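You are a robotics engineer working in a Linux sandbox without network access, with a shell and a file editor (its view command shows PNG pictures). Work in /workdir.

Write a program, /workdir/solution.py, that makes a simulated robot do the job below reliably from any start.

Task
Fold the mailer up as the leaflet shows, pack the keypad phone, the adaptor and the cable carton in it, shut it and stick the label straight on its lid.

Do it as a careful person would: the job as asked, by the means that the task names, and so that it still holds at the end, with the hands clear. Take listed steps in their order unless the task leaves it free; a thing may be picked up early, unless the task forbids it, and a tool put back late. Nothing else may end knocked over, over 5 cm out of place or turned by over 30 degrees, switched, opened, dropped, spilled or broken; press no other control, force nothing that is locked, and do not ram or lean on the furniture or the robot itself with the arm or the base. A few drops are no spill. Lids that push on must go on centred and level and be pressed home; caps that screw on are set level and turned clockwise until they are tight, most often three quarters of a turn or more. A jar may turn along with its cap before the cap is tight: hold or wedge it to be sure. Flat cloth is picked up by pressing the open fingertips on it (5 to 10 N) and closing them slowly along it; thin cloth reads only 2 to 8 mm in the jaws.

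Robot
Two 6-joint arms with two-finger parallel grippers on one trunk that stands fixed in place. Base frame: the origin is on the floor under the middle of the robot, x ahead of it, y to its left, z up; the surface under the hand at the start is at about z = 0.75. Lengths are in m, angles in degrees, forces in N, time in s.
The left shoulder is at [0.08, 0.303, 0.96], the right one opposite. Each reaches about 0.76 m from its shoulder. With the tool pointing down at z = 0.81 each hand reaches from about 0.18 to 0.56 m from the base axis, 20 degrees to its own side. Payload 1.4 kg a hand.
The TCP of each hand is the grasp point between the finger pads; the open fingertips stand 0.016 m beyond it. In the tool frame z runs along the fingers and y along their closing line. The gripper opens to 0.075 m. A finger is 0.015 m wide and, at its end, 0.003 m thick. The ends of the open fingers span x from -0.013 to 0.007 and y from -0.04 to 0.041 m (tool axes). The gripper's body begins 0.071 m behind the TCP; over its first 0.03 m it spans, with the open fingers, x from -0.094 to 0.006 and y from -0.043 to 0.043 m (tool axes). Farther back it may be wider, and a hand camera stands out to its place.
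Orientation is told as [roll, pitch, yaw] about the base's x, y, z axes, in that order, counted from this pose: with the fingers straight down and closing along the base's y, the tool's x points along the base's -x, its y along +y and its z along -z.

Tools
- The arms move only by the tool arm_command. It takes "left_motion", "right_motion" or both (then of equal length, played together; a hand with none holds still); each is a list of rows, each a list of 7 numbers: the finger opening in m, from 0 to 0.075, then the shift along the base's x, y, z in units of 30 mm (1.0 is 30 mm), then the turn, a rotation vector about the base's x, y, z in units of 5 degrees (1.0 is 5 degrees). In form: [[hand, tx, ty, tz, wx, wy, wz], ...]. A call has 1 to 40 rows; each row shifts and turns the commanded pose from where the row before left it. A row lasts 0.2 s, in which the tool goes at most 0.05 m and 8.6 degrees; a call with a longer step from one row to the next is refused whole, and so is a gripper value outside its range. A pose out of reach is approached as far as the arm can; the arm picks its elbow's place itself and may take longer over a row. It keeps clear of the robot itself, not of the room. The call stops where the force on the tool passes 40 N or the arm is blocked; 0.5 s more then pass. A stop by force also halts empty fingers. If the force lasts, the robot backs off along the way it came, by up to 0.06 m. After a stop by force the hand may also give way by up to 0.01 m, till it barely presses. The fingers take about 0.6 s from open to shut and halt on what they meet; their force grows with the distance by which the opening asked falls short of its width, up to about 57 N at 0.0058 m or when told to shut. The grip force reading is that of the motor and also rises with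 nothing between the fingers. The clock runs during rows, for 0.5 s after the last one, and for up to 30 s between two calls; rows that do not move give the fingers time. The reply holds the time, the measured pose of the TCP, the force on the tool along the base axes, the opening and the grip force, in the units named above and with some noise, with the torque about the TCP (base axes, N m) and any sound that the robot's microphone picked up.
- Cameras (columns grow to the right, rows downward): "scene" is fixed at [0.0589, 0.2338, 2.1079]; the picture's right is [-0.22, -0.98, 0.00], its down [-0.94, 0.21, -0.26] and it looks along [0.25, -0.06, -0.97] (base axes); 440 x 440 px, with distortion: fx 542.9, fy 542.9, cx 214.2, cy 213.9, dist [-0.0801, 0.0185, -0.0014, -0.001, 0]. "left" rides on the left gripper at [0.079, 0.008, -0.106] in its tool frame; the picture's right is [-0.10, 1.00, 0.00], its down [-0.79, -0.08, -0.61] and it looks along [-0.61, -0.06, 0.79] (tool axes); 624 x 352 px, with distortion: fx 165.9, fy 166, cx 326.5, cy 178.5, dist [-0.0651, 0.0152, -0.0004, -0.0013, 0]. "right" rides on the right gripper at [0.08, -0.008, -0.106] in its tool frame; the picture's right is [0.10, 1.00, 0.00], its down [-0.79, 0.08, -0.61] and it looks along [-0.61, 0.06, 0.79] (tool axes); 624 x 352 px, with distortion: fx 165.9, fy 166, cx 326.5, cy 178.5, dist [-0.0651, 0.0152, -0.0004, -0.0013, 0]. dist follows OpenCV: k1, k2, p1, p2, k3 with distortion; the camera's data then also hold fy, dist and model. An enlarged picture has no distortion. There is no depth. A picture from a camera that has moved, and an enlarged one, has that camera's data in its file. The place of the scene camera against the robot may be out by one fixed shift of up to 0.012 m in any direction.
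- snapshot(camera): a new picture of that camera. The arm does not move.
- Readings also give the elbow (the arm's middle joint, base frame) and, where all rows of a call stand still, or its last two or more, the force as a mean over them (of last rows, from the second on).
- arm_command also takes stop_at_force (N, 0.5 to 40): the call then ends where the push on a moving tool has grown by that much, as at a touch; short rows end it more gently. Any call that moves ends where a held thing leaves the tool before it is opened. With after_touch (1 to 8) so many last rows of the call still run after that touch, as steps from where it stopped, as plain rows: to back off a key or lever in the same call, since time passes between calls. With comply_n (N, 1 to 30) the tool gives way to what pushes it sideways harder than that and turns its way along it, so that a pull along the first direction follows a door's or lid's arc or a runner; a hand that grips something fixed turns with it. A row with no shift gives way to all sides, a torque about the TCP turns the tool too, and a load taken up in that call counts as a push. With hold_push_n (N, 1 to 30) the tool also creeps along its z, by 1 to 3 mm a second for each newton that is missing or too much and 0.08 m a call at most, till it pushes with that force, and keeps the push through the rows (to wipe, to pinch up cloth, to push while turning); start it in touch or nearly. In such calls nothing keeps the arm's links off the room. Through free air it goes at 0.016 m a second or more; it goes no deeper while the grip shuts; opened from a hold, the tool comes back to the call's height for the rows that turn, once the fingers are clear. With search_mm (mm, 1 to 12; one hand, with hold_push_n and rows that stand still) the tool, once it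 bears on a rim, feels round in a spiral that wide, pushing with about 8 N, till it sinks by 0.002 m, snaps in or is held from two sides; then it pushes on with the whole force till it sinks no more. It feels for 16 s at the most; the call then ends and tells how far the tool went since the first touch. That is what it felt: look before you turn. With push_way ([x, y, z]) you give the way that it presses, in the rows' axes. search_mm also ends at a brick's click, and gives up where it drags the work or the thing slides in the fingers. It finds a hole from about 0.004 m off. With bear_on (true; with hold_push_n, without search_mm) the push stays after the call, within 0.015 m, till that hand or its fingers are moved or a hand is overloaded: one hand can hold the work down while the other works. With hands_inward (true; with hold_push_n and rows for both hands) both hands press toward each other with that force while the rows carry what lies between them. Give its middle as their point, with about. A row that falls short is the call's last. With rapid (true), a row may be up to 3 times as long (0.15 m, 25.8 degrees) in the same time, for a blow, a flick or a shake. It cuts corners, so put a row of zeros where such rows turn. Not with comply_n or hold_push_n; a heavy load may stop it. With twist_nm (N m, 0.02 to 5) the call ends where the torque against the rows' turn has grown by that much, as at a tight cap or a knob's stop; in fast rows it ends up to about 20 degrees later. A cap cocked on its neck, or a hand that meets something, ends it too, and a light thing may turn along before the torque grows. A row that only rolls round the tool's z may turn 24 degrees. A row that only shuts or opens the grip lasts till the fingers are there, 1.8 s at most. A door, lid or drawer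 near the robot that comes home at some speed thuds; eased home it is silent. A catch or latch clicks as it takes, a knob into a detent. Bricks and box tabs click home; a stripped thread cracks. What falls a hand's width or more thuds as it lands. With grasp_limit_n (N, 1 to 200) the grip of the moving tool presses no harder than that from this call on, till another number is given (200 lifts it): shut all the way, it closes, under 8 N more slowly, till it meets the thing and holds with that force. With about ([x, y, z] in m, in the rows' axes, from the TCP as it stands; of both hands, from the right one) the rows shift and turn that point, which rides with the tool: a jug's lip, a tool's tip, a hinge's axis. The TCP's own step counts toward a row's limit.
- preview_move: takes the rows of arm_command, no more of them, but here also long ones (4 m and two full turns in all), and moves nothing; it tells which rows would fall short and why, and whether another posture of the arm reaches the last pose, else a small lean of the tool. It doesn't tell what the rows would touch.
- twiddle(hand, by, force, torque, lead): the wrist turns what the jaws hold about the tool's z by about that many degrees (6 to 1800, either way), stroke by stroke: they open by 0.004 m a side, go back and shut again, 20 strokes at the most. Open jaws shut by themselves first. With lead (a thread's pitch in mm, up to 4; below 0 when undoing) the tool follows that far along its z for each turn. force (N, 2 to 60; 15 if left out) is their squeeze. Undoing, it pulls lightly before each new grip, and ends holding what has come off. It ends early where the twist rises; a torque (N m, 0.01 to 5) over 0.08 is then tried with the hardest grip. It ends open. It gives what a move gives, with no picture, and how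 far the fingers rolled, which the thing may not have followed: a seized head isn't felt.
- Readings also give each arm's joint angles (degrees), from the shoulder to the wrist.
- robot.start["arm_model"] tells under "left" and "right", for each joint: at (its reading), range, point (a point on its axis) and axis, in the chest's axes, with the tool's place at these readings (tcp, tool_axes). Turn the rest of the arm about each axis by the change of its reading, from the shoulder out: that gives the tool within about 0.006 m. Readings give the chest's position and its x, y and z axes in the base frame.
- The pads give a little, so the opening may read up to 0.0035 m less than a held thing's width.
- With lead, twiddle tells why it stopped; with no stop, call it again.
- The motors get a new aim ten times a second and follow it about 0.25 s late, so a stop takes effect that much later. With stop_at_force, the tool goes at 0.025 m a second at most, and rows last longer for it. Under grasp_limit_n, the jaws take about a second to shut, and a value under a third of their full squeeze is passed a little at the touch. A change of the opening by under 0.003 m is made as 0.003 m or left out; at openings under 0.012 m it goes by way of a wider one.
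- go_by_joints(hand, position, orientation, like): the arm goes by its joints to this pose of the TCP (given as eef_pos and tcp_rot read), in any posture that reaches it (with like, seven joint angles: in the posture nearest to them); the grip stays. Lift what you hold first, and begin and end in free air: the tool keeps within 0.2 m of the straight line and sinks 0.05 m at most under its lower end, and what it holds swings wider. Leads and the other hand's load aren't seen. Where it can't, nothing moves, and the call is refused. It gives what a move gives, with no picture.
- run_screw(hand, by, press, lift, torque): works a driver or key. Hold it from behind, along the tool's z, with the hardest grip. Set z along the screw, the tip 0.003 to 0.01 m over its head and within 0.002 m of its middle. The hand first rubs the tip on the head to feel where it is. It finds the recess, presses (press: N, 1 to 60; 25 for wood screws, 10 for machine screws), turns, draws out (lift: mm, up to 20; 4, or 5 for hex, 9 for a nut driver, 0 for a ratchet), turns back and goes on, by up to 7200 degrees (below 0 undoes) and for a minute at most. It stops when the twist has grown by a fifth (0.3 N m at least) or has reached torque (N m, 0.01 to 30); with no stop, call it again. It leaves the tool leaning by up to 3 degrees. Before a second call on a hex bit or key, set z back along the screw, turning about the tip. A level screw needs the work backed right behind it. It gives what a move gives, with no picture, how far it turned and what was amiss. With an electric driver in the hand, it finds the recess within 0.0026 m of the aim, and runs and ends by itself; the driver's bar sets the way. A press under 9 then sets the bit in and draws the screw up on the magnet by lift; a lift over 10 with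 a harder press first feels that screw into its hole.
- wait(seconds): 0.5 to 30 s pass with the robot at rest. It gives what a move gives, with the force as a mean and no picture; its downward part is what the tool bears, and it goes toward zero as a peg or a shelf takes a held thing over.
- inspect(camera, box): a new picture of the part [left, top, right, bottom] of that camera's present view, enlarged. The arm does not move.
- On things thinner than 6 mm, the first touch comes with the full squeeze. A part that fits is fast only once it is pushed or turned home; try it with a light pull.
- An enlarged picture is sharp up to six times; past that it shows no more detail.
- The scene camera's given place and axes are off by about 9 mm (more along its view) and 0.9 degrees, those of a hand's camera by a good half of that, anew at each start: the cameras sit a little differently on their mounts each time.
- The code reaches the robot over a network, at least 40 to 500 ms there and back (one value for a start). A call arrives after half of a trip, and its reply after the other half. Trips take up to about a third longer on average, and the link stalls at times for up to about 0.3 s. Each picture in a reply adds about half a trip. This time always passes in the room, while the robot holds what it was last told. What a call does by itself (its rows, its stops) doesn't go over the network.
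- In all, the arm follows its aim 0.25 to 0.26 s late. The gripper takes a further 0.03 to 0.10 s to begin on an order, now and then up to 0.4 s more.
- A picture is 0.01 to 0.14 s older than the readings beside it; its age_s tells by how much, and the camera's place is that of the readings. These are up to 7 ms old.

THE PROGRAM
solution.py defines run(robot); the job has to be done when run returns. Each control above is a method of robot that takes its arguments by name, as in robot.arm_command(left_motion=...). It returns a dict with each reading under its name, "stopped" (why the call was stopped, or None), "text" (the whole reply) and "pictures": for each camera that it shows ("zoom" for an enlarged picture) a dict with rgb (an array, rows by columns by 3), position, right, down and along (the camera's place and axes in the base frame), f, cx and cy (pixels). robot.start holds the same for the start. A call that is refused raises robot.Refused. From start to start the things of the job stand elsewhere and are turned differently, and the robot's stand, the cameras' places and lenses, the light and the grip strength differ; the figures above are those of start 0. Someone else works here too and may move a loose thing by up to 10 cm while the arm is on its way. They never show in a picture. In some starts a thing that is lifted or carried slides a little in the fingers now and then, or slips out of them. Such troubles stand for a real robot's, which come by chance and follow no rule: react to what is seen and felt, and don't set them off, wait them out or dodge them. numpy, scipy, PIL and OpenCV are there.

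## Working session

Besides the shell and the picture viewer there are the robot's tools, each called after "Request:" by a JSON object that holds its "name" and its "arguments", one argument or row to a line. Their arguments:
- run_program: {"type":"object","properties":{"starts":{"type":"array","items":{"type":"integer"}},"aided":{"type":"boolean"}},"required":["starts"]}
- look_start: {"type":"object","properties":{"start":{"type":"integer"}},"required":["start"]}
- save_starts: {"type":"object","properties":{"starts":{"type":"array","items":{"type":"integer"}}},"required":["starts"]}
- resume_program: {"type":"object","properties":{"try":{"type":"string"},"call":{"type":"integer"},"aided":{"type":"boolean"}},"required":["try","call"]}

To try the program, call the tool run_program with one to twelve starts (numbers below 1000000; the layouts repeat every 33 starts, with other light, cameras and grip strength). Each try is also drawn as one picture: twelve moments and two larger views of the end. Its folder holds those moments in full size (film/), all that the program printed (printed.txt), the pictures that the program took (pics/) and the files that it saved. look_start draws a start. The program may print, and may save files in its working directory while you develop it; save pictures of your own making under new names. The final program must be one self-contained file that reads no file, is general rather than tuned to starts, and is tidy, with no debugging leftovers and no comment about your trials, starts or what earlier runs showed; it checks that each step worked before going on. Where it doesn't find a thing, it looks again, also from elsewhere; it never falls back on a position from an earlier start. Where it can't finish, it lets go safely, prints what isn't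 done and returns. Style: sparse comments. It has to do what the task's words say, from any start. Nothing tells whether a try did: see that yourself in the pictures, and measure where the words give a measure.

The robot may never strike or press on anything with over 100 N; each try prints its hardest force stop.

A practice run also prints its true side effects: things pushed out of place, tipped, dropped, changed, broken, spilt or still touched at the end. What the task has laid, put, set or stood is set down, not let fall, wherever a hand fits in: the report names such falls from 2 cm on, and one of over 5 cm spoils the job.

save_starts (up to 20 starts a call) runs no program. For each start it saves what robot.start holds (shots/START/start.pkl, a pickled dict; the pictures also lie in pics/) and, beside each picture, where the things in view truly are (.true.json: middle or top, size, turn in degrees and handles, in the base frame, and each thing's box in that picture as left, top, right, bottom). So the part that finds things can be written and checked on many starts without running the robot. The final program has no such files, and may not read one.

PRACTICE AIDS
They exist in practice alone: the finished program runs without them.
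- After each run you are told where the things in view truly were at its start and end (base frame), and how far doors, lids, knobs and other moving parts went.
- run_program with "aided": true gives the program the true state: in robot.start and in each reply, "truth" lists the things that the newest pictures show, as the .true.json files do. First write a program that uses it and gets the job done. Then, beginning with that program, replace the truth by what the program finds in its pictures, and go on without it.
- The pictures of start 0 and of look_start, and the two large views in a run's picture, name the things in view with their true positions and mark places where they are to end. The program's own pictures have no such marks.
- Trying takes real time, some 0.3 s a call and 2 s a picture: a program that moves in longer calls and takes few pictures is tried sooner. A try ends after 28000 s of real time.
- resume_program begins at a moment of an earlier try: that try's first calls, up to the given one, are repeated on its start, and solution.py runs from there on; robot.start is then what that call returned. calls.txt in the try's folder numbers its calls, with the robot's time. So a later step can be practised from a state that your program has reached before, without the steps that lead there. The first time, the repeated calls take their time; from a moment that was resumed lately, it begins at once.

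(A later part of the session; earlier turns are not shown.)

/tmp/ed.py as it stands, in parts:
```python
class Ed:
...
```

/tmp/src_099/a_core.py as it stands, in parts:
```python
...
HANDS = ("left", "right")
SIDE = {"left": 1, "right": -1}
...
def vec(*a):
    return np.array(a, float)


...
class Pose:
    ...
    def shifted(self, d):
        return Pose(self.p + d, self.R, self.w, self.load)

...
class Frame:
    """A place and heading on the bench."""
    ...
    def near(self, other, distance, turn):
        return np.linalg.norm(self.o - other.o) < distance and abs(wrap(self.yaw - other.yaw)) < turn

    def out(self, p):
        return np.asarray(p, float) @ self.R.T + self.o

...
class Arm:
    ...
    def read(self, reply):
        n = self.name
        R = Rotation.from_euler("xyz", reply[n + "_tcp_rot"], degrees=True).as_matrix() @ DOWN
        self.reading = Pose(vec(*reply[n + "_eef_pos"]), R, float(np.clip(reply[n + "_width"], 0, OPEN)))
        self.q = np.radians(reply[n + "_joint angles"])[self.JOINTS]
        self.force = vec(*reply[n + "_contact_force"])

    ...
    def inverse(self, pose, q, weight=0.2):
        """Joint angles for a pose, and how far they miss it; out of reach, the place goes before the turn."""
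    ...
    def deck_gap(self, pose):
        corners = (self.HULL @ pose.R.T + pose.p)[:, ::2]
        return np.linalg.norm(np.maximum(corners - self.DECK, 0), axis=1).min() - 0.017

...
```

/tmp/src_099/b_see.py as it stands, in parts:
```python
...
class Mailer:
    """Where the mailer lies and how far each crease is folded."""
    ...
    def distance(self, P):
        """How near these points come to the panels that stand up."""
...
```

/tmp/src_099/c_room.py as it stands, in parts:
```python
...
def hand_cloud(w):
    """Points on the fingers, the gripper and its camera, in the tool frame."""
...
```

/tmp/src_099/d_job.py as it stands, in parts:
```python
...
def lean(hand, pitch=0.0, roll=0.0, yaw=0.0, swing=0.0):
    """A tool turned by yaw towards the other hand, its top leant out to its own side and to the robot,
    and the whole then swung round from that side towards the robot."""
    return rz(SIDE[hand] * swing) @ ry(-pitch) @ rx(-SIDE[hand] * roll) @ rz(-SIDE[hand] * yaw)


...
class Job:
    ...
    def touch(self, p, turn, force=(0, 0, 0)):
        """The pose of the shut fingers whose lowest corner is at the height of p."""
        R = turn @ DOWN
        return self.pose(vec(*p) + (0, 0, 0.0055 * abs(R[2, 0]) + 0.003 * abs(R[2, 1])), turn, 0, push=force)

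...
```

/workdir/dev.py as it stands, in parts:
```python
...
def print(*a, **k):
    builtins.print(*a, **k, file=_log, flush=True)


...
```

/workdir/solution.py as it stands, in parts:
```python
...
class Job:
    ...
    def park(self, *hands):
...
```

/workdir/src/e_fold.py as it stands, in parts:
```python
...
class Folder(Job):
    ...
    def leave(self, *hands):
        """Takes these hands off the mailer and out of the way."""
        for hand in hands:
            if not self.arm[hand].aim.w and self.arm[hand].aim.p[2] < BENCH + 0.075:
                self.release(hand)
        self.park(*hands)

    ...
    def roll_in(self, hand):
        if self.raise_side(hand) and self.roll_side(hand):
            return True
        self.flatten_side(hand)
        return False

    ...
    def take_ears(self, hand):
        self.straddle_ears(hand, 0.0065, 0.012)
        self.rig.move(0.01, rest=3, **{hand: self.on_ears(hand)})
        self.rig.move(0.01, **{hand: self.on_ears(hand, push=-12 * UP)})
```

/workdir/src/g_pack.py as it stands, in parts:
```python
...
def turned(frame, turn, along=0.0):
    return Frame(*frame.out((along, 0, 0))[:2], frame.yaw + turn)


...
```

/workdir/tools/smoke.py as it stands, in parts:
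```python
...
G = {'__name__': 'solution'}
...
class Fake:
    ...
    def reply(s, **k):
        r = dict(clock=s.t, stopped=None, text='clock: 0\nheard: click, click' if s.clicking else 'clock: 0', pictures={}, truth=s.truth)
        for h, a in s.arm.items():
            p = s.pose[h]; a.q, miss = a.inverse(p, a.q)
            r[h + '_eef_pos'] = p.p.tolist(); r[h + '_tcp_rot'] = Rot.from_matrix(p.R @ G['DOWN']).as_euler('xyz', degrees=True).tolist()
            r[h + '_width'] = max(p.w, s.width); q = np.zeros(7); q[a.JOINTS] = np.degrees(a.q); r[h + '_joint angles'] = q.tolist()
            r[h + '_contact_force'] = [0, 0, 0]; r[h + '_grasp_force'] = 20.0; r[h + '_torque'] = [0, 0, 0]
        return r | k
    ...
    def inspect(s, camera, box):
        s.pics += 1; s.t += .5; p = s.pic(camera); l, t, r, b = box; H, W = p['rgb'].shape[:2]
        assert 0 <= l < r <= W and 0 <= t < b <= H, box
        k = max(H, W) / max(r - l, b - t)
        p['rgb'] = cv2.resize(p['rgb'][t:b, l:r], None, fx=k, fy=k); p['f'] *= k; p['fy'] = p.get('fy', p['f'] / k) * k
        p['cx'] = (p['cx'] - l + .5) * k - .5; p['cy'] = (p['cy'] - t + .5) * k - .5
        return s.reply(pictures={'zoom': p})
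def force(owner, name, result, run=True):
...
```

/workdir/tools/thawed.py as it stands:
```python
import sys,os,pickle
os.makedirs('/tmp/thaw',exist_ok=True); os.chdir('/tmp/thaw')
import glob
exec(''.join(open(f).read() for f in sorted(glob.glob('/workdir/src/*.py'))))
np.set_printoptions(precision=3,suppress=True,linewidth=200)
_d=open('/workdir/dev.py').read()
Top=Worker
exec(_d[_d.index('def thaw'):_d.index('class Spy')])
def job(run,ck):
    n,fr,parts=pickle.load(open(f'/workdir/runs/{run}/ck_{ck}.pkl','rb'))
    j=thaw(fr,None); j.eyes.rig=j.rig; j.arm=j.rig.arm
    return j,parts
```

```bash
cd /workdir && python - <<'P'
exec(open('/workdir/tools/ed.py').read())
r=Ed('src/g_pack.py')
r('''                if score > thing.least:
                    thing.frame = frame
                    return
                # other things close by lower the fit, so less will do at the place where it was put
                for frame in (frame, turned(frame, 180)):
                    if score > 0.57 and thing.frame and thing.frame.near(frame, 0.018, 20):
                        thing.frame = frame
                        return
''','''                # clutter close by lowers the fit, so less will do where the thing is known to have been
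                unmoved = [f for f in (frame, turned(frame, 180)) if thing.frame and thing.frame.near(f, 0.018, 20)]
                if score > (0.6 if unmoved else thing.least):
                    thing.frame = frame if score > thing.least else unmoved[0]
                    return
''')
P
./build.sh; (python tools/smoke.py > /tmp/smoke.out 2>&1 &) ; cat > /tmp/c.py <<'P'
exec(open('/workdir/tools/thawed.py').read())
j,_=job('098_start132','fold_left_side')
for hand in HANDS:
  arm=j.arm[hand]
  for f in ((.385,-.06,0),(.41,.02,0),(.44,.12,10),(.395,.18,0),(.44,-.06,0)):
    j.mailer=Mailer(Frame(*f),{'back':86,'front':86}|{f'{h} {w} ear':88 for h in HANDS for w in ('front','back')})
    way=[j.touch((0,SIDE[hand]*v,z),lean(hand,32)) for v,z in ((0.062, 0.068), (0.1, 0.066), (0.12, 0.044), (0.15, 0.03), (0.18, 0.016), (0.2, 0.005))]
    way=[way[0].shifted(j.frame.R@vec(-.015,0,.07))]+way
    q=arm.q; out=[]
    for p in way:
        q,miss=arm.inverse(p,q); out.append((round(miss*1000),round(arm.deck_gap(p)*1000),round(j.mailer.distance(hand_cloud(0)@p.R.T+p.p)*1000)))
    print(hand,f,out)
P
python /tmp/c.py; python - <<'P'
import cv2,glob,numpy as np
ims=[]
for s in (1000,1001,1002,1003,1004,1005,1006,1007,1009,1010):
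    f=sorted(glob.glob(f'/workdir/runs/099_start{s}/pics/*_zoom.png'))[-1]
    im=cv2.resize(cv2.imread(f),(360,360),interpolation=cv2.INTER_AREA); cv2.putText(im,str(s),(4,14),0,0.5,(0,255,255),1); ims.append(im)
cv2.imwrite('/workdir/view/a.png',np.vstack([np.hstack(ims[:5]),np.hstack(ims[5:])]))
P
```

```text
left (0.385, -0.06, 0) [(0, 97, 53), (0, 64, 26), (0, 64, 3), (0, 60, 16), (0, 60, 23), (0, 60, 22), (0, 60, 27)]
left (0.41, 0.02, 0) [(0, 112, 53), (0, 88, 26), (0, 88, 3), (0, 85, 16), (0, 85, 23), (0, 85, 22), (0, 85, 27)]
left (0.44, 0.12, 10) [(0, 128, 53), (0, 109, 26), (0, 102, 3), (0, 97, 16), (0, 91, 23), (0, 86, 22), (0, 83, 27)]
left (0.395, 0.18, 0) [(0, 103, 53), (0, 74, 26), (0, 73, 3), (0, 70, 16), (0, 70, 23), (0, 70, 22), (0, 70, 27)]
left (0.44, -0.06, 0) [(0, 134, 53), (0, 118, 26), (0, 117, 3), (0, 115, 16), (0, 115, 23), (0, 115, 22), (0, 115, 27)]
right (0.385, -0.06, 0) [(0, 97, 53), (0, 64, 26), (0, 64, 3), (0, 60, 16), (0, 60, 23), (0, 60, 22), (0, 60, 27)]
right (0.41, 0.02, 0) [(0, 112, 53), (0, 88, 26), (0, 88, 3), (0, 85, 16), (0, 85, 23), (0, 85, 22), (0, 85, 27)]
right (0.44, 0.12, 10) [(0, 145, 53), (0, 130, 26), (0, 137, 3), (0, 138, 16), (0, 143, 23), (0, 149, 22), (0, 152, 27)]
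right (0.395, 0.18, 0) [(0, 103, 53), (0, 74, 26), (0, 73, 3), (0, 70, 16), (0, 70, 23), (0, 70, 22), (0, 70, 27)]
right (0.44, -0.06, 0) [(0, 134, 53), (0, 118, 26), (0, 117, 3), (0, 115, 16), (0, 115, 23), (0, 115, 22), (0, 115, 27)]
```

View /workdir/view/a.png

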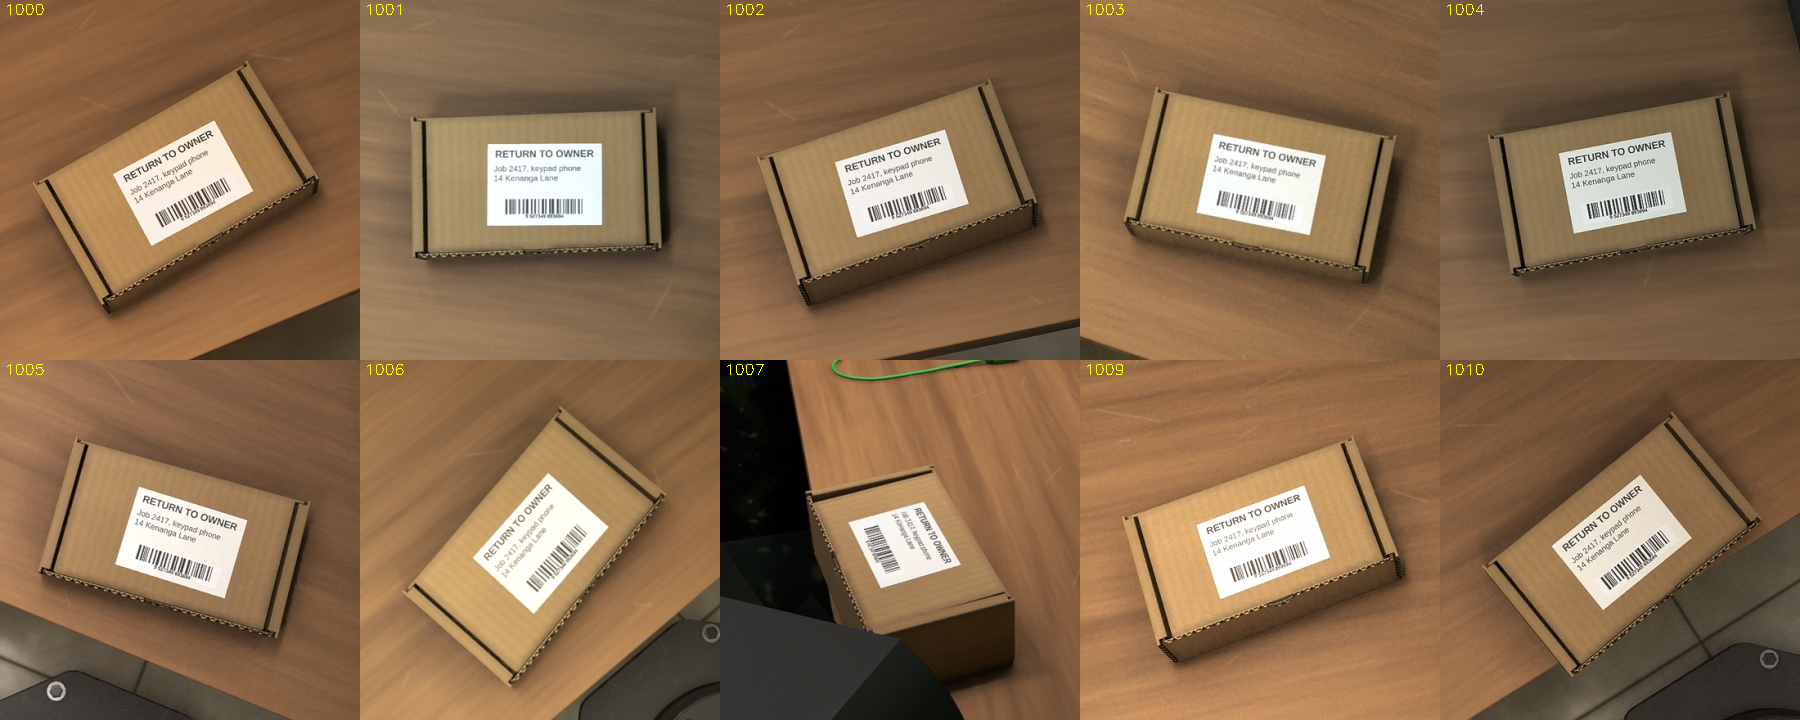

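```bash
cd /workdir && python - <<'P'
exec(open('/workdir/tools/ed.py').read())
r=Ed('src/e_fold.py')
r("((0.062, 0.068), (0.1, 0.066), (0.12, 0.044),","((0.062, 0.071), (0.104, 0.07), (0.122, 0.046),")
P
while pgrep -f tools/smoke.py >/dev/null; do sleep 3; done; tail -4 /tmp/smoke.out; ./build.sh final; cat > /tmp/d.py <<'P'
src=open('/workdir/tools/smoke.py').read()
i=src.index("        return s.reply(pictures={'zoom': p})")+len("        return s.reply(pictures={'zoom': p})")
exec(src[:i])
r=Fake(); j=G['Worker'](r); j.park('left','right')
j.mailer=G['Mailer'](G['Frame'](.41,.02,5),{'back':86,'front':86})
for h in ('left','right'):
    o=G['OTHER'][h]
    j.take_ears(o); print(h,j.roll_in(h),r.calls); j.leave('left','right')
r.width=0.008
j.take_ears('right'); print(j.roll_in('left'),r.calls)
P
python /tmp/d.py; md5sum solution.py
```

```text
#### shut call 537 t=842 real 55
#### stick_label call 626 t=1014 real 58
all steps
calls 524 rows 2766 pics 83 sim t 1014 real 58
left False 41
right False 88
True 123
203553ddb9a43bc55db6066d9a31ad5a  solution.py
```

```bash
cd /workdir && rm -rf /tmp/src_100 && cp -r src /tmp/src_100 && cp solution.py /tmp/solution_100.py
```

```text
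(no output)
```

Request:
{"name": "run_program", "arguments": {
  "starts": [1008,1012,1013,1014,1015,1016,1017,1018,1019,1020,1021,1022],
  "aided": false
}}

```text
start 1008: the program ran to its end; ended at 1293 s after 681 calls; force stops 0; side effects: none; picture: runs/100_start1008/film.png
truly, at the start (base frame, m): mailer middle [0.447, -0.067, 0.751], turned -118.0 degrees; keypad phone middle [0.41, 0.228, 0.758], turned 28.0 degrees; mailer inside top [0.451, -0.068, 0.753], turned -118.0 degrees; adaptor middle [0.658, 0.092, 0.761], turned -123.0 degrees; cable carton middle [0.624, 0.189, 0.759], turned 80.0 degrees; label middle [0.453, -0.413, 0.825], turned -80.0 degrees; mailer right front ear middle [0.318, -0.129, 0.751], turned to -0.0 degrees (shut 90.0, open 0.0); blue lead middle [0.403, 0.463, 0.752]; mailer right outer wall middle [0.386, -0.179, 0.751], turned to -0.0 degrees (shut 90.0, open 0.0); mailer right wall top middle [0.37, -0.209, 0.751], turned to 0.0 degrees (shut 90.0, open 0.0); green lead middle [0.403, 0.351, 0.752]; mailer right inner wall middle [0.354, -0.239, 0.751], turned to 0.0 degrees (shut 90.0, open 0.0); mailer front wall middle [0.372, -0.026, 0.751], turned to 0.0 degrees (shut 90.0, open 0.0); mailer right back ear middle [0.466, -0.209, 0.751], turned to 0.0 degrees (shut 90.0, open 0.0); blue plug middle [0.511, 0.439, 0.755], turned -90.0 degrees; blue plug middle [0.51, 0.487, 0.754], turned -90.0 degrees
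truly, at the end (base frame, m): mailer middle [0.399, 0.066, 0.751], turned -81.0 degrees; cable carton middle [0.399, 0.093, 0.779], turned 100.0 degrees; label middle [0.398, 0.066, 0.814], turned -81.0 degrees; blue lead middle [0.403, 0.463, 0.752]; label feeder middle [0.503, -0.405, 0.787], turned -80.0 degrees; green lead middle [0.403, 0.351, 0.752]; yellow plug middle [0.514, 0.549, 0.755], turned -90.0 degrees; blue plug middle [0.51, 0.487, 0.754], turned -90.0 degrees; blue plug middle [0.511, 0.439, 0.755], turned -90.0 degrees; green plug middle [0.512, 0.375, 0.756], turned -90.0 degrees; green plug middle [0.512, 0.327, 0.756], turned -90.0 degrees
truly, parts that move: mailer right front ear turns from 90 (shut) to 0 (open) degrees: -0 at the start, -0 to 171.3 on the way, 89.5 at the end; mailer right outer wall turns from 90 (shut) to 0 (open) degrees: -0 at the start, -0 to 90.4 on the way, 89.6 at the end; mailer right wall top turns from 90 (shut) to 0 (open) degrees: 0 at the start, -0.8 to 98.6 on the way, 84.3 at the end; mailer right inner wall turns from 90 (shut) to 0 (open) degrees: 0 at the start, 0 to 107 on the way, 95 at the end; mailer front wall turns from 90 (shut) to 0 (open) degrees: 0 at the start, 0 to 98.8 on the way, 89.3 at the end; mailer right back ear turns from 90 (shut) to 0 (open) degrees: 0 at the start, -14 to 166.8 on the way, 89.5 at the end; mailer left front ear turns from 90 (shut) to 0 (open) degrees: -0 at the start, -0 to 172 on the way, 89.5 at the end; mailer left outer wall turns from 90 (shut) to 0 (open) degrees: -0 at the start, -0 to 90.5 on the way, 89.6 at the end
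The mailer is folded, packed, shut and labelled.

start 1012: the program ran to its end; ended at 1028 s after 599 calls; force stops 0; side effects: none; picture: runs/100_start1012/film.png
truly, at the start (base frame, m): mailer middle [0.383, -0.005, 0.751], turned -96.0 degrees; keypad phone middle [0.407, 0.303, 0.758], turned 165.0 degrees; mailer inside top [0.387, -0.005, 0.753], turned -96.0 degrees; adaptor middle [0.557, 0.204, 0.761], turned -84.0 degrees; cable carton middle [0.68, 0.129, 0.759], turned 166.0 degrees; label middle [0.544, -0.313, 0.825], turned -106.0 degrees; mailer right front ear middle [0.287, -0.111, 0.751], turned to -0.0 degrees (shut 90.0, open 0.0); mailer left front ear middle [0.313, 0.12, 0.751], turned to -0.0 degrees (shut 90.0, open 0.0); mailer right outer wall middle [0.369, -0.132, 0.751], turned to -0.0 degrees (shut 90.0, open 0.0); mailer right wall top middle [0.365, -0.166, 0.751], turned to 0.0 degrees (shut 90.0, open 0.0); mailer left outer wall middle [0.398, 0.122, 0.751], turned to -0.0 degrees (shut 90.0, open 0.0); mailer left wall top middle [0.401, 0.157, 0.751], turned to 0.0 degrees (shut 90.0, open 0.0); mailer right inner wall middle [0.361, -0.2, 0.751], turned to 0.0 degrees (shut 90.0, open 0.0); mailer front wall middle [0.299, 0.005, 0.751], turned to -0.0 degrees (shut 90.0, open 0.0); mailer left inner wall middle [0.405, 0.191, 0.751], turned to 0.0 degrees (shut 90.0, open 0.0); mailer right back ear middle [0.454, -0.13, 0.751], turned to 0.0 degrees (shut 90.0, open 0.0)
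truly, at the end (base frame, m): mailer middle [0.39, 0.061, 0.751], turned -82.0 degrees; cable carton middle [0.394, 0.091, 0.779], turned 95.0 degrees; label middle [0.387, 0.061, 0.814], turned -81.0 degrees; blue lead middle [0.403, 0.513, 0.752]; green lead middle [0.403, 0.401, 0.752]; blue plug middle [0.51, 0.537, 0.754], turned -90.0 degrees; yellow plug middle [0.514, 0.599, 0.755], turned -90.0 degrees; blue plug middle [0.511, 0.489, 0.755], turned -90.0 degrees; green plug middle [0.512, 0.425, 0.756], turned -90.0 degrees; green plug middle [0.512, 0.377, 0.756], turned -90.0 degrees; label feeder middle [0.593, -0.327, 0.787], turned -106.0 degrees; mailer left wall top middle [0.378, 0.152, 0.815], turned to 81.8 degrees (shut 90.0, open 0.0)
truly, parts that move: mailer right front ear turns from 90 (shut) to 0 (open) degrees: -0 at the start, -0 to 172 on the way, 89.5 at the end; mailer left front ear turns from 90 (shut) to 0 (open) degrees: -0 at the start, -0 to 172 on the way, 89.5 at the end; mailer right outer wall turns from 90 (shut) to 0 (open) degrees: -0 at the start, -0 to 90.4 on the way, 89.6 at the end; mailer right wall top turns from 90 (shut) to 0 (open) degrees: 0 at the start, -0.8 to 97.7 on the way, 81.6 at the end; mailer left outer wall turns from 90 (shut) to 0 (open) degrees: -0 at the start, -0 to 90.4 on the way, 89.6 at the end; mailer left wall top turns from 90 (shut) to 0 (open) degrees: 0 at the start, -0.1 to 96.6 on the way, 81.8 at the end; mailer right inner wall turns from 90 (shut) to 0 (open) degrees: 0 at the start, 0 to 110.5 on the way, 97.7 at the end; mailer front wall turns from 90 (shut) to 0 (open) degrees: -0 at the start, -0 to 99.5 on the way, 89.3 at the end
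The mailer is folded, packed, shut and labelled.

start 1013: the program ran to its end; ended at 718 s after 428 calls; force stops 0; side effects: none; picture: runs/100_start1013/film.png
truly, at the start (base frame, m): mailer middle [0.336, -0.052, 0.751], turned -92.0 degrees; keypad phone middle [0.297, 0.299, 0.758], turned 175.0 degrees; mailer inside top [0.34, -0.052, 0.753], turned -92.0 degrees; adaptor middle [0.487, 0.351, 0.761], turned -39.0 degrees; cable carton middle [0.589, 0.182, 0.759], turned 52.0 degrees; label middle [0.433, -0.259, 0.825], turned -102.0 degrees; mailer right outer wall middle [0.333, -0.18, 0.751], turned to -0.0 degrees (shut 90.0, open 0.0); mailer right front ear middle [0.249, -0.166, 0.751], turned to -0.0 degrees (shut 90.0, open 0.0); mailer front wall middle [0.251, -0.05, 0.751], turned to -0.0 degrees (shut 90.0, open 0.0); mailer right wall top middle [0.332, -0.215, 0.751], turned to 0.0 degrees (shut 90.0, open 0.0); mailer right back ear middle [0.417, -0.171, 0.751], turned to 0.0 degrees (shut 90.0, open 0.0); mailer back wall middle [0.422, -0.055, 0.751], turned to -0.0 degrees (shut 90.0, open 0.0); mailer right inner wall middle [0.331, -0.249, 0.751], turned to 0.0 degrees (shut 90.0, open 0.0); mailer left inner wall middle [0.342, 0.144, 0.751], turned to 0.0 degrees (shut 90.0, open 0.0); mailer left wall top middle [0.341, 0.11, 0.751], turned to 0.0 degrees (shut 90.0, open 0.0); mailer left outer wall middle [0.34, 0.075, 0.751], turned to -0.0 degrees (shut 90.0, open 0.0)
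truly, at the end (base frame, m): mailer middle [0.411, 0.109, 0.751], turned -80.0 degrees; keypad phone middle [0.631, 0.31, 0.758], turned 89.0 degrees; mailer inside top [0.415, 0.11, 0.753], turned -80.0 degrees; adaptor middle [0.511, 0.36, 0.761], turned -91.0 degrees; cable carton middle [0.281, 0.361, 0.759], turned 150.0 degrees; label middle [0.433, -0.259, 0.825], turned -102.0 degrees; blue lead middle [0.353, 0.563, 0.752]; green lead middle [0.353, 0.451, 0.752]; blue plug middle [0.461, 0.539, 0.755], turned -90.0 degrees; blue plug middle [0.46, 0.587, 0.754], turned -90.0 degrees; green plug middle [0.462, 0.475, 0.756], turned -90.0 degrees; yellow plug middle [0.464, 0.649, 0.755], turned -90.0 degrees; green plug middle [0.462, 0.427, 0.756], turned -90.0 degrees; label feeder middle [0.483, -0.269, 0.787], turned -102.0 degrees; mailer left wall top middle [0.388, 0.243, 0.805], turned to 35.0 degrees (shut 90.0, open 0.0); mailer left inner wall middle [0.393, 0.214, 0.818], turned to 73.2 degrees (shut 90.0, open 0.0)
truly, parts that move: mailer right outer wall turns from 90 (shut) to 0 (open) degrees: -0 at the start, -0.3 to 7 on the way, 0.1 at the end; mailer right front ear turns from 90 (shut) to 0 (open) degrees: -0 at the start, -0 to 156 on the way, 83.7 at the end; mailer front wall turns from 90 (shut) to 0 (open) degrees: -0 at the start, -0 to 100.7 on the way, 50.2 at the end; mailer right wall top turns from 90 (shut) to 0 (open) degrees: 0 at the start, -0.8 to 1.7 on the way, 1.1 at the end; mailer right back ear turns from 90 (shut) to 0 (open) degrees: 0 at the start, -12.2 to 159 on the way, 81.5 at the end; mailer back wall turns from 90 (shut) to 0 (open) degrees: -0 at the start, -0 to 143.4 on the way, 76.7 at the end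; mailer right inner wall turns from 90 (shut) to 0 (open) degrees: 0 at the start, 0 to 1.1 on the way, 1 at the end; mailer left inner wall turns from 90 (shut) to 0 (open) degrees: 0 at the start, 0 to 123.6 on the way, 73.2 at the end
Stopped: the tabs of the left wall did not click home. Not done: fold left side, fold right side, pack all, fold flaps, shut, stick label

start 1014: the program ran to its end; ended at 676 s after 406 calls; force stops 0; side effects: none; picture: runs/100_start1014/film.png
truly, at the start (base frame, m): mailer middle [0.38, 0.088, 0.751], turned -101.0 degrees; keypad phone middle [0.56, 0.334, 0.758], turned 96.0 degrees; mailer inside top [0.384, 0.087, 0.753], turned -101.0 degrees; adaptor middle [0.666, 0.331, 0.761], turned 162.0 degrees; cable carton middle [0.405, 0.424, 0.759], turned 166.0 degrees; label middle [0.447, -0.204, 0.825], turned -86.0 degrees; mailer right front ear middle [0.276, -0.011, 0.751], turned to -0.0 degrees (shut 90.0, open 0.0); mailer left front ear middle [0.319, 0.218, 0.751], turned to -0.0 degrees (shut 90.0, open 0.0); mailer right outer wall middle [0.357, -0.037, 0.751], turned to -0.0 degrees (shut 90.0, open 0.0); mailer right wall top middle [0.351, -0.072, 0.751], turned to 0.0 degrees (shut 90.0, open 0.0); mailer right inner wall middle [0.344, -0.105, 0.751], turned to 0.0 degrees (shut 90.0, open 0.0); mailer left wall top middle [0.41, 0.248, 0.751], turned to 0.0 degrees (shut 90.0, open 0.0); mailer left outer wall middle [0.404, 0.213, 0.751], turned to -0.0 degrees (shut 90.0, open 0.0); mailer left inner wall middle [0.416, 0.281, 0.751], turned to 0.0 degrees (shut 90.0, open 0.0); mailer front wall middle [0.297, 0.104, 0.751], turned to -0.0 degrees (shut 90.0,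 open 0.0); mailer right back ear middle [0.442, -0.042, 0.751], turned to 0.0 degrees (shut 90.0, open 0.0)
truly, at the end (base frame, m): mailer middle [0.452, 0.125, 0.751], turned -81.0 degrees; keypad phone middle [0.56, 0.334, 0.758], turned 96.0 degrees; mailer inside top [0.456, 0.125, 0.753], turned -81.0 degrees; adaptor middle [0.639, 0.421, 0.761], turned 162.0 degrees; cable carton middle [0.405, 0.424, 0.759], turned 166.0 degrees; label middle [0.446, -0.203, 0.825], turned -86.0 degrees; green lead middle [0.403, 0.551, 0.752]; blue lead middle [0.403, 0.663, 0.752]; green plug middle [0.512, 0.527, 0.756], turned -90.0 degrees; green plug middle [0.512, 0.575, 0.756], turned -90.0 degrees; blue plug middle [0.511, 0.639, 0.755], turned -90.0 degrees; blue plug middle [0.51, 0.687, 0.754], turned -90.0 degrees; mailer left lid wing middle [0.489, 0.24, 0.867], turned to 6.5 degrees (shut 90.0, open 0.0); yellow plug middle [0.514, 0.749, 0.755], turned -90.0 degrees; mailer left wall top middle [0.437, 0.216, 0.815], turned to 82.3 degrees (shut 90.0, open 0.0); mailer left front ear middle [0.406, 0.211, 0.783], turned to 89.5 degrees (shut 90.0, open 0.0)
truly, parts that move: mailer right front ear turns from 90 (shut) to 0 (open) degrees: -0 at the start, -0.1 to 172 on the way, 89.3 at the end; mailer left front ear turns from 90 (shut) to 0 (open) degrees: -0 at the start, -0 to 172 on the way, 89.5 at the end; mailer right outer wall turns from 90 (shut) to 0 (open) degrees: -0 at the start, -0.2 to 8 on the way, -0 at the end; mailer right wall top turns from 90 (shut) to 0 (open) degrees: 0 at the start, -0.9 to 1.6 on the way, -0.1 at the end; mailer right inner wall turns from 90 (shut) to 0 (open) degrees: 0 at the start, 0 to 1.4 on the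 way, 0.2 at the end; mailer left wall top turns from 90 (shut) to 0 (open) degrees: 0 at the start, -0.1 to 97.1 on the way, 82.3 at the end; mailer left outer wall turns from 90 (shut) to 0 (open) degrees: -0 at the start, -0 to 90.4 on the way, 89.6 at the end; mailer left inner wall turns from 90 (shut) to 0 (open) degrees: 0 at the start, 0 to 111.1 on the way, 97 at the end
Stopped: the right side could not be rolled in. Not done: fold right side, pack all, fold flaps, shut, stick label

start 1015: the program ran to its end; ended at 1049 s after 662 calls; force stops 1, the hardest at 40 N; side effects: none; picture: runs/100_start1015/film.png
truly, at the start (base frame, m): mailer middle [0.36, -0.057, 0.751], turned -86.0 degrees; keypad phone middle [0.534, 0.164, 0.758], turned 2.0 degrees; mailer inside top [0.364, -0.057, 0.753], turned -86.0 degrees; adaptor middle [0.302, 0.255, 0.761], turned 130.0 degrees; cable carton middle [0.413, 0.299, 0.759], turned 108.0 degrees; label middle [0.451, -0.356, 0.825], turned -90.0 degrees; mailer left inner wall middle [0.345, 0.139, 0.751], turned to 0.0 degrees (shut 90.0, open 0.0); mailer left wall top middle [0.348, 0.105, 0.751], turned to 0.0 degrees (shut 90.0, open 0.0); mailer left outer wall middle [0.35, 0.07, 0.751], turned to -0.0 degrees (shut 90.0, open 0.0); mailer left front ear middle [0.267, 0.052, 0.751], turned to -0.0 degrees (shut 90.0, open 0.0); mailer left back ear middle [0.435, 0.065, 0.751], turned to 0.0 degrees (shut 90.0, open 0.0); mailer front wall middle [0.275, -0.064, 0.751], turned to 0.0 degrees (shut 90.0, open 0.0); mailer left lid wing middle [0.521, 0.063, 0.751], turned to 0.0 degrees (shut 90.0, open 0.0); mailer back wall middle [0.446, -0.051, 0.751], turned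 to -0.0 degrees (shut 90.0, open 0.0); label feeder middle [0.502, -0.356, 0.787], turned -90.0 degrees; mailer right inner wall middle [0.375, -0.253, 0.751], turned to 0.0 degrees (shut 90.0, open 0.0)
truly, at the end (base frame, m): mailer middle [0.39, 0.067, 0.751], turned -82.0 degrees; keypad phone middle [0.399, 0.066, 0.761], turned 8.0 degrees; adaptor middle [0.402, 0.037, 0.781], turned 97.0 degrees; cable carton middle [0.39, 0.097, 0.779], turned 97.0 degrees; label middle [0.389, 0.064, 0.814], turned -81.0 degrees; blue lead middle [0.353, 0.513, 0.752]; green lead middle [0.353, 0.401, 0.752]; blue plug middle [0.46, 0.537, 0.754], turned -90.0 degrees; yellow plug middle [0.464, 0.599, 0.755], turned -90.0 degrees; blue plug middle [0.461, 0.489, 0.755], turned -90.0 degrees; label feeder middle [0.503, -0.356, 0.787], turned -90.0 degrees; green plug middle [0.462, 0.425, 0.756], turned -90.0 degrees; green plug middle [0.462, 0.377, 0.756], turned -90.0 degrees
truly, parts that move: mailer left inner wall turns from 90 (shut) to 0 (open) degrees: 0 at the start, 0 to 108 on the way, 97.2 at the end; mailer left wall top turns from 90 (shut) to 0 (open) degrees: 0 at the start, -0.1 to 97.3 on the way, 82.1 at the end; mailer left outer wall turns from 90 (shut) to 0 (open) degrees: -0 at the start, -0 to 90.4 on the way, 89.6 at the end; mailer left front ear turns from 90 (shut) to 0 (open) degrees: -0 at the start, -0 to 172 on the way, 89.5 at the end; mailer left back ear turns from 90 (shut) to 0 (open) degrees: 0 at the start, -12.1 to 166.9 on the way, 89.5 at the end; mailer front wall turns from 90 (shut) to 0 (open) degrees: 0 at the start, 0 to 98.9 on the way, 89.4 at the end; mailer left lid wing turns from 90 (shut) to 0 (open) degrees: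 0 at the start, 0 to 172 on the way, 89.2 at the end; mailer back wall turns from 90 (shut) to 0 (open) degrees: -0 at the start, -0.1 to 143.1 on the way, 91 at the end
The mailer is folded, packed, shut and labelled.

start 1016: the program ran to its end; ended at 1083 s after 657 calls; force stops 1, the hardest at 40 N; side effects: none; picture: runs/100_start1016/film.png
truly, at the start (base frame, m): mailer middle [0.287, -0.006, 0.751], turned -87.0 degrees; keypad phone middle [0.449, 0.282, 0.758], turned -29.0 degrees; mailer inside top [0.291, -0.006, 0.753], turned -87.0 degrees; adaptor middle [0.546, 0.2, 0.761], turned 151.0 degrees; cable carton middle [0.654, 0.294, 0.759], turned 137.0 degrees; label middle [0.428, -0.308, 0.825], turned -72.0 degrees; mailer left inner wall middle [0.277, 0.19, 0.751], turned to 0.0 degrees (shut 90.0, open 0.0); mailer left wall top middle [0.279, 0.156, 0.751], turned to 0.0 degrees (shut 90.0, open 0.0); mailer left back ear middle [0.365, 0.114, 0.751], turned to 0.0 degrees (shut 90.0, open 0.0); mailer left outer wall middle [0.28, 0.121, 0.751], turned to -0.0 degrees (shut 90.0, open 0.0); mailer left lid wing middle [0.451, 0.11, 0.751], turned to 0.0 degrees (shut 90.0, open 0.0); mailer right outer wall middle [0.293, -0.133, 0.751], turned to -0.0 degrees (shut 90.0, open 0.0); mailer right front ear middle [0.209, -0.127, 0.751], turned to -0.0 degrees (shut 90.0, open 0.0); mailer front wall middle [0.202, -0.01, 0.751], turned to -0.0 degrees (shut 90.0, open 0.0); mailer left front ear middle [0.197, 0.106, 0.751], turned to -0.0 degrees (shut 90.0, open 0.0); mailer right wall top middle [0.295, -0.168, 0.751], turned to 0.0 degrees (shut 90.0, open 0.0)
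truly, at the end (base frame, m): mailer middle [0.39, 0.061, 0.751], turned -80.0 degrees; cable carton middle [0.398, 0.089, 0.779], turned 96.0 degrees; label middle [0.388, 0.061, 0.814], turned -80.0 degrees; blue lead middle [0.303, 0.563, 0.752]; green lead middle [0.303, 0.451, 0.752]; blue plug middle [0.411, 0.539, 0.755], turned -90.0 degrees; blue plug middle [0.41, 0.587, 0.754], turned -90.0 degrees; green plug middle [0.412, 0.475, 0.756], turned -90.0 degrees; yellow plug middle [0.414, 0.649, 0.755], turned -90.0 degrees; green plug middle [0.412, 0.427, 0.756], turned -90.0 degrees; label feeder middle [0.476, -0.292, 0.787], turned -72.0 degrees
truly, parts that move: mailer left inner wall turns from 90 (shut) to 0 (open) degrees: 0 at the start, 0 to 111.2 on the way, 97.6 at the end; mailer left wall top turns from 90 (shut) to 0 (open) degrees: 0 at the start, 0 to 93.6 on the way, 81.7 at the end; mailer left back ear turns from 90 (shut) to 0 (open) degrees: 0 at the start, -14.3 to 167.6 on the way, 89.5 at the end; mailer left outer wall turns from 90 (shut) to 0 (open) degrees: -0 at the start, -0 to 90.5 on the way, 89.6 at the end; mailer left lid wing turns from 90 (shut) to 0 (open) degrees: 0 at the start, 0 to 172 on the way, 90.5 at the end; mailer right outer wall turns from 90 (shut) to 0 (open) degrees: -0 at the start, -0 to 90.4 on the way, 89.6 at the end; mailer right front ear turns from 90 (shut) to 0 (open) degrees: -0 at the start, -0 to 172 on the way, 89.5 at the end; mailer front wall turns from 90 (shut) to 0 (open) degrees: -0 at the start, -0 to 100.1 on the way, 89.3 at the end
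The mailer is folded, packed, shut and labelled.

start 1017: the program ran to its end; ended at 1275 s after 612 calls; force stops 0; side effects: none; picture: runs/100_start1017/film.png
truly, at the start (base frame, m): mailer middle [0.356, -0.066, 0.751], turned -75.0 degrees; keypad phone middle [0.287, 0.312, 0.758], turned -78.0 degrees; mailer inside top [0.36, -0.065, 0.753], turned -75.0 degrees; adaptor middle [0.402, 0.307, 0.761], turned 34.0 degrees; cable carton middle [0.453, 0.196, 0.759], turned -79.0 degrees; label middle [0.368, -0.361, 0.825], turned -88.0 degrees; mailer front wall middle [0.274, -0.089, 0.751], turned to 0.0 degrees (shut 90.0, open 0.0); mailer right front ear middle [0.306, -0.2, 0.751], turned to -0.0 degrees (shut 90.0, open 0.0); mailer right outer wall middle [0.39, -0.189, 0.751], turned to -0.0 degrees (shut 90.0, open 0.0); blue lead middle [0.303, 0.513, 0.752]; mailer right wall top middle [0.399, -0.223, 0.751], turned to 0.0 degrees (shut 90.0, open 0.0); green lead middle [0.303, 0.401, 0.752]; mailer right inner wall middle [0.408, -0.256, 0.751], turned to 0.0 degrees (shut 90.0, open 0.0); mailer back wall middle [0.439, -0.043, 0.751], turned to -0.0 degrees (shut 90.0, open 0.0); mailer right back ear middle [0.468, -0.156, 0.751], turned to 0.0 degrees (shut 90.0, open 0.0); mailer left front ear middle [0.244, 0.024, 0.751], turned to -0.0 degrees (shut 90.0, open 0.0)
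truly, at the end (base frame, m): mailer middle [0.403, 0.073, 0.751], turned -81.0 degrees; adaptor middle [0.409, 0.043, 0.781], turned 98.0 degrees; cable carton middle [0.4, 0.099, 0.779], turned -82.0 degrees; label middle [0.397, 0.067, 0.814], turned -84.0 degrees; blue lead middle [0.303, 0.513, 0.752]; green lead middle [0.303, 0.401, 0.752]; blue plug middle [0.41, 0.537, 0.754], turned -90.0 degrees; yellow plug middle [0.414, 0.599, 0.755], turned -90.0 degrees; label feeder middle [0.419, -0.36, 0.787], turned -88.0 degrees; blue plug middle [0.411, 0.489, 0.755], turned -90.0 degrees; green plug middle [0.412, 0.425, 0.756], turned -90.0 degrees; green plug middle [0.412, 0.377, 0.756], turned -90.0 degrees
truly, parts that move: mailer front wall turns from 90 (shut) to 0 (open) degrees: 0 at the start, 0 to 100.3 on the way, 89.3 at the end; mailer right front ear turns from 90 (shut) to 0 (open) degrees: -0 at the start, -0.1 to 172 on the way, 89.5 at the end; mailer right outer wall turns from 90 (shut) to 0 (open) degrees: -0 at the start, -0 to 90.4 on the way, 89.6 at the end; mailer right wall top turns from 90 (shut) to 0 (open) degrees: 0 at the start, -0.8 to 98.4 on the way, 83.2 at the end; mailer right inner wall turns from 90 (shut) to 0 (open) degrees: 0 at the start, 0 to 107.8 on the way, 96.1 at the end; mailer back wall turns from 90 (shut) to 0 (open) degrees: -0 at the start, -0 to 144.7 on the way, 91 at the end; mailer right back ear turns from 90 (shut) to 0 (open) degrees: 0 at the start, -15.5 to 160.6 on the way, 89.5 at the end; mailer left front ear turns from 90 (shut) to 0 (open) degrees: -0 at the start, -0 to 172 on the way, 89.5 at the end
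The mailer is folded, packed, shut and labelled.

start 1018: the program ran to its end; ended at 965 s after 606 calls; force stops 0; side effects: none; picture: runs/100_start1018/film.png
truly, at the start (base frame, m): mailer middle [0.466, 0.089, 0.751], turned -100.0 degrees; keypad phone middle [0.377, 0.296, 0.758], turned 161.0 degrees; mailer inside top [0.47, 0.088, 0.753], turned -100.0 degrees; adaptor middle [0.508, 0.393, 0.761], turned -114.0 degrees; cable carton middle [0.63, 0.278, 0.759], turned 123.0 degrees; label middle [0.536, -0.263, 0.825], turned -58.0 degrees; mailer left front ear middle [0.404, 0.218, 0.751], turned to -0.0 degrees (shut 90.0, open 0.0); mailer right front ear middle [0.363, -0.011, 0.751], turned to -0.0 degrees (shut 90.0, open 0.0); mailer front wall middle [0.383, 0.104, 0.751], turned to 0.0 degrees (shut 90.0, open 0.0); mailer right wall top middle [0.438, -0.071, 0.751], turned to 0.0 degrees (shut 90.0, open 0.0); mailer right inner wall middle [0.432, -0.104, 0.751], turned to 0.0 degrees (shut 90.0, open 0.0); mailer right outer wall middle [0.444, -0.036, 0.751], turned to -0.0 degrees (shut 90.0, open 0.0); mailer left outer wall middle [0.489, 0.215, 0.751], turned to -0.0 degrees (shut 90.0, open 0.0); mailer left wall top middle [0.495, 0.249, 0.751], turned to 0.0 degrees (shut 90.0, open 0.0); mailer left inner wall middle [0.501, 0.283, 0.751], turned to 0.0 degrees (shut 90.0, open 0.0); mailer left back ear middle [0.57, 0.189, 0.751], turned to 0.0 degrees (shut 90.0, open 0.0)
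truly, at the end (base frame, m): mailer middle [0.392, 0.072, 0.751], turned -81.0 degrees; cable carton middle [0.398, 0.102, 0.779], turned 98.0 degrees; label middle [0.389, 0.069, 0.814], turned -82.0 degrees; green lead middle [0.453, 0.501, 0.752]; blue lead middle [0.453, 0.613, 0.752]; green plug middle [0.562, 0.525, 0.756], turned -90.0 degrees; blue plug middle [0.561, 0.589, 0.755], turned -90.0 degrees; green plug middle [0.562, 0.477, 0.756], turned -90.0 degrees; blue plug middle [0.56, 0.637, 0.754], turned -90.0 degrees; yellow plug middle [0.564, 0.699, 0.755], turned -90.0 degrees; mailer left wall top middle [0.378, 0.164, 0.815], turned to 82.7 degrees (shut 90.0, open 0.0)
truly, parts that move: mailer left front ear turns from 90 (shut) to 0 (open) degrees: -0 at the start, -0 to 172 on the way, 89.5 at the end; mailer right front ear turns from 90 (shut) to 0 (open) degrees: -0 at the start, -0 to 172 on the way, 89.5 at the end; mailer front wall turns from 90 (shut) to 0 (open) degrees: 0 at the start, 0 to 99 on the way, 89.4 at the end; mailer right wall top turns from 90 (shut) to 0 (open) degrees: 0 at the start, -0.9 to 98.4 on the way, 83.7 at the end; mailer right inner wall turns from 90 (shut) to 0 (open) degrees: 0 at the start, 0 to 107.8 on the way, 95.6 at the end; mailer right outer wall turns from 90 (shut) to 0 (open) degrees: -0 at the start, -0 to 90.4 on the way, 89.6 at the end; mailer left outer wall turns from 90 (shut) to 0 (open) degrees: -0 at the start, -0 to 90.5 on the way, 89.6 at the end; mailer left wall top turns from 90 (shut) to 0 (open) degrees: 0 at the start, -0.2 to 97.1 on the way, 82.7 at the end
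The mailer is folded, packed, shut and labelled.

start 1019: the program ran to its end; ended at 916 s after 610 calls; force stops 0; side effects: none; picture: runs/100_start1019/film.png
truly, at the start (base frame, m): mailer middle [0.355, 0.038, 0.751], turned -76.0 degrees; keypad phone middle [0.309, 0.375, 0.758], turned 64.0 degrees; mailer inside top [0.358, 0.039, 0.753], turned -76.0 degrees; adaptor middle [0.488, 0.308, 0.761], turned -2.0 degrees; cable carton middle [0.636, 0.315, 0.759], turned -92.0 degrees; label middle [0.448, -0.258, 0.825], turned -67.0 degrees; mailer left inner wall middle [0.307, 0.229, 0.751], turned to 0.0 degrees (shut 90.0, open 0.0); mailer left wall top middle [0.315, 0.196, 0.751], turned to 0.0 degrees (shut 90.0, open 0.0); mailer right front ear middle [0.301, -0.095, 0.751], turned to -0.0 degrees (shut 90.0, open 0.0); mailer front wall middle [0.272, 0.017, 0.751], turned to 0.0 degrees (shut 90.0, open 0.0); mailer left outer wall middle [0.324, 0.162, 0.751], turned to -0.0 degrees (shut 90.0, open 0.0); mailer right outer wall middle [0.385, -0.086, 0.751], turned to -0.0 degrees (shut 90.0, open 0.0); mailer left back ear middle [0.408, 0.171, 0.751], turned to 0.0 degrees (shut 90.0, open 0.0); mailer left front ear middle [0.245, 0.13, 0.751], turned to -0.0 degrees (shut 90.0, open 0.0); mailer right wall top middle [0.394, -0.12, 0.751], turned to 0.0 degrees (shut 90.0, open 0.0); mailer right inner wall middle [0.402, -0.153, 0.751], turned to 0.0 degrees (shut 90.0, open 0.0)
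truly, at the end (base frame, m): cable carton middle [0.398, 0.107, 0.779], turned -83.0 degrees; label middle [0.396, 0.076, 0.814], turned -84.0 degrees; green lead middle [0.353, 0.501, 0.752]; blue lead middle [0.353, 0.613, 0.752]; green plug middle [0.462, 0.525, 0.756], turned -90.0 degrees; blue plug middle [0.461, 0.589, 0.755], turned -90.0 degrees; green plug middle [0.462, 0.477, 0.756], turned -90.0 degrees; blue plug middle [0.46, 0.637, 0.754], turned -90.0 degrees; label feeder middle [0.495, -0.238, 0.787], turned -67.0 degrees
truly, parts that move: mailer left inner wall turns from 90 (shut) to 0 (open) degrees: 0 at the start, 0 to 109.2 on the way, 97.2 at the end; mailer left wall top turns from 90 (shut) to 0 (open) degrees: 0 at the start, 0 to 97.9 on the way, 82.1 at the end; mailer right front ear turns from 90 (shut) to 0 (open) degrees: -0 at the start, -0.1 to 172 on the way, 89.5 at the end; mailer front wall turns from 90 (shut) to 0 (open) degrees: 0 at the start, 0 to 98 on the way, 89.3 at the end; mailer left outer wall turns from 90 (shut) to 0 (open) degrees: -0 at the start, -0 to 90.4 on the way, 89.6 at the end; mailer right outer wall turns from 90 (shut) to 0 (open) degrees: -0 at the start, -0 to 90.4 on the way, 89.6 at the end; mailer left back ear turns from 90 (shut) to 0 (open) degrees: 0 at the start, -13.8 to 169.7 on the way, 89.5 at the end; mailer left front ear turns from 90 (shut) to 0 (open) degrees: -0 at the start, -0 to 172 on the way, 89.5 at the end
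The mailer is folded, packed, shut and labelled.

start 1020: the program ran to its end; ended at 992 s after 631 calls; force stops 3, the hardest at 40 N; side effects: none; picture: runs/100_start1020/film.png
truly, at the start (base frame, m): mailer middle [0.39, 0.009, 0.751], turned -102.0 degrees; keypad phone middle [0.403, 0.298, 0.758], turned 41.0 degrees; mailer inside top [0.394, 0.009, 0.753], turned -102.0 degrees; adaptor middle [0.518, 0.315, 0.761], turned -96.0 degrees; cable carton middle [0.575, 0.164, 0.759], turned -20.0 degrees; label middle [0.522, -0.275, 0.825], turned -112.0 degrees; mailer left front ear middle [0.333, 0.141, 0.751], turned to -0.0 degrees (shut 90.0, open 0.0); mailer left inner wall middle [0.432, 0.201, 0.751], turned to 0.0 degrees (shut 90.0, open 0.0); mailer left wall top middle [0.425, 0.168, 0.751], turned to 0.0 degrees (shut 90.0, open 0.0); mailer right front ear middle [0.284, -0.086, 0.751], turned to -0.0 degrees (shut 90.0, open 0.0); mailer left outer wall middle [0.418, 0.134, 0.751], turned to -0.0 degrees (shut 90.0, open 0.0); mailer right outer wall middle [0.363, -0.115, 0.751], turned to -0.0 degrees (shut 90.0, open 0.0); green lead middle [0.403, 0.401, 0.752]; mailer right wall top middle [0.356, -0.149, 0.751], turned to 0.0 degrees (shut 90.0, open 0.0); mailer front wall middle [0.307, 0.028, 0.751], turned to -0.0 degrees (shut 90.0, open 0.0); mailer right inner wall middle [0.349, -0.183, 0.751], turned to 0.0 degrees (shut 90.0, open 0.0)
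truly, at the end (base frame, m): mailer middle [0.371, 0.061, 0.751], turned -81.0 degrees; mailer inside top [0.375, 0.062, 0.753], turned -81.0 degrees; cable carton middle [0.373, 0.091, 0.779], turned 95.0 degrees; label middle [0.369, 0.062, 0.814], turned -81.0 degrees; blue lead middle [0.403, 0.513, 0.752]; green lead middle [0.403, 0.401, 0.752]; blue plug middle [0.51, 0.537, 0.754], turned -90.0 degrees; yellow plug middle [0.514, 0.599, 0.755], turned -90.0 degrees; blue plug middle [0.511, 0.489, 0.755], turned -90.0 degrees; green plug middle [0.512, 0.425, 0.756], turned -90.0 degrees; green plug middle [0.512, 0.377, 0.756], turned -90.0 degrees; label feeder middle [0.569, -0.294, 0.787], turned -112.0 degrees; mailer left wall top middle [0.356, 0.153, 0.815], turned to 82.7 degrees (shut 90.0, open 0.0)
truly, parts that move: mailer left front ear turns from 90 (shut) to 0 (open) degrees: -0 at the start, -0 to 172 on the way, 89.5 at the end; mailer left inner wall turns from 90 (shut) to 0 (open) degrees: 0 at the start, 0 to 109.9 on the way, 96.5 at the end; mailer left wall top turns from 90 (shut) to 0 (open) degrees: 0 at the start, -0.1 to 94 on the way, 82.7 at the end; mailer right front ear turns from 90 (shut) to 0 (open) degrees: -0 at the start, -0 to 171.1 on the way, 89.5 at the end; mailer left outer wall turns from 90 (shut) to 0 (open) degrees: -0 at the start, -0 to 90.5 on the way, 89.6 at the end; mailer right outer wall turns from 90 (shut) to 0 (open) degrees: -0 at the start, -0.1 to 90.4 on the way, 89.6 at the end; mailer right wall top turns from 90 (shut) to 0 (open) degrees: 0 at the start, -0.9 to 96.9 on the way, 82.1 at the end; mailer front wall turns from 90 (shut) to 0 (open) degrees: -0 at the start, -0 to 100.2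 on the way, 89.4 at the end
The mailer is folded, packed, shut and labelled.

start 1021: the program ran to its end; ended at 1077 s after 646 calls; force stops 1, the hardest at 40 N; side effects: none; picture: runs/100_start1021/film.png
truly, at the start (base frame, m): mailer middle [0.327, 0.004, 0.751], turned -95.0 degrees; keypad phone middle [0.343, 0.395, 0.758], turned -69.0 degrees; mailer inside top [0.331, 0.004, 0.753], turned -95.0 degrees; adaptor middle [0.455, 0.396, 0.761], turned 20.0 degrees; cable carton middle [0.515, 0.3, 0.759], turned 102.0 degrees; label middle [0.41, -0.224, 0.825], turned -86.0 degrees; mailer front wall middle [0.242, 0.011, 0.751], turned to 0.0 degrees (shut 90.0, open 0.0); mailer right front ear middle [0.234, -0.105, 0.751], turned to -0.0 degrees (shut 90.0, open 0.0); mailer left front ear middle [0.253, 0.127, 0.751], turned to -0.0 degrees (shut 90.0, open 0.0); mailer right outer wall middle [0.317, -0.123, 0.751], turned to -0.0 degrees (shut 90.0, open 0.0); mailer back wall middle [0.413, -0.003, 0.751], turned to -0.0 degrees (shut 90.0, open 0.0); mailer left outer wall middle [0.337, 0.131, 0.751], turned to -0.0 degrees (shut 90.0, open 0.0); mailer left inner wall middle [0.343, 0.2, 0.751], turned to 0.0 degrees (shut 90.0, open 0.0); mailer right wall top middle [0.314, -0.158, 0.751], turned to 0.0 degrees (shut 90.0, open 0.0); mailer left wall top middle [0.34, 0.166, 0.751], turned to 0.0 degrees (shut 90.0, open 0.0); mailer right back ear middle [0.402, -0.119, 0.751], turned to 0.0 degrees (shut 90.0, open 0.0)
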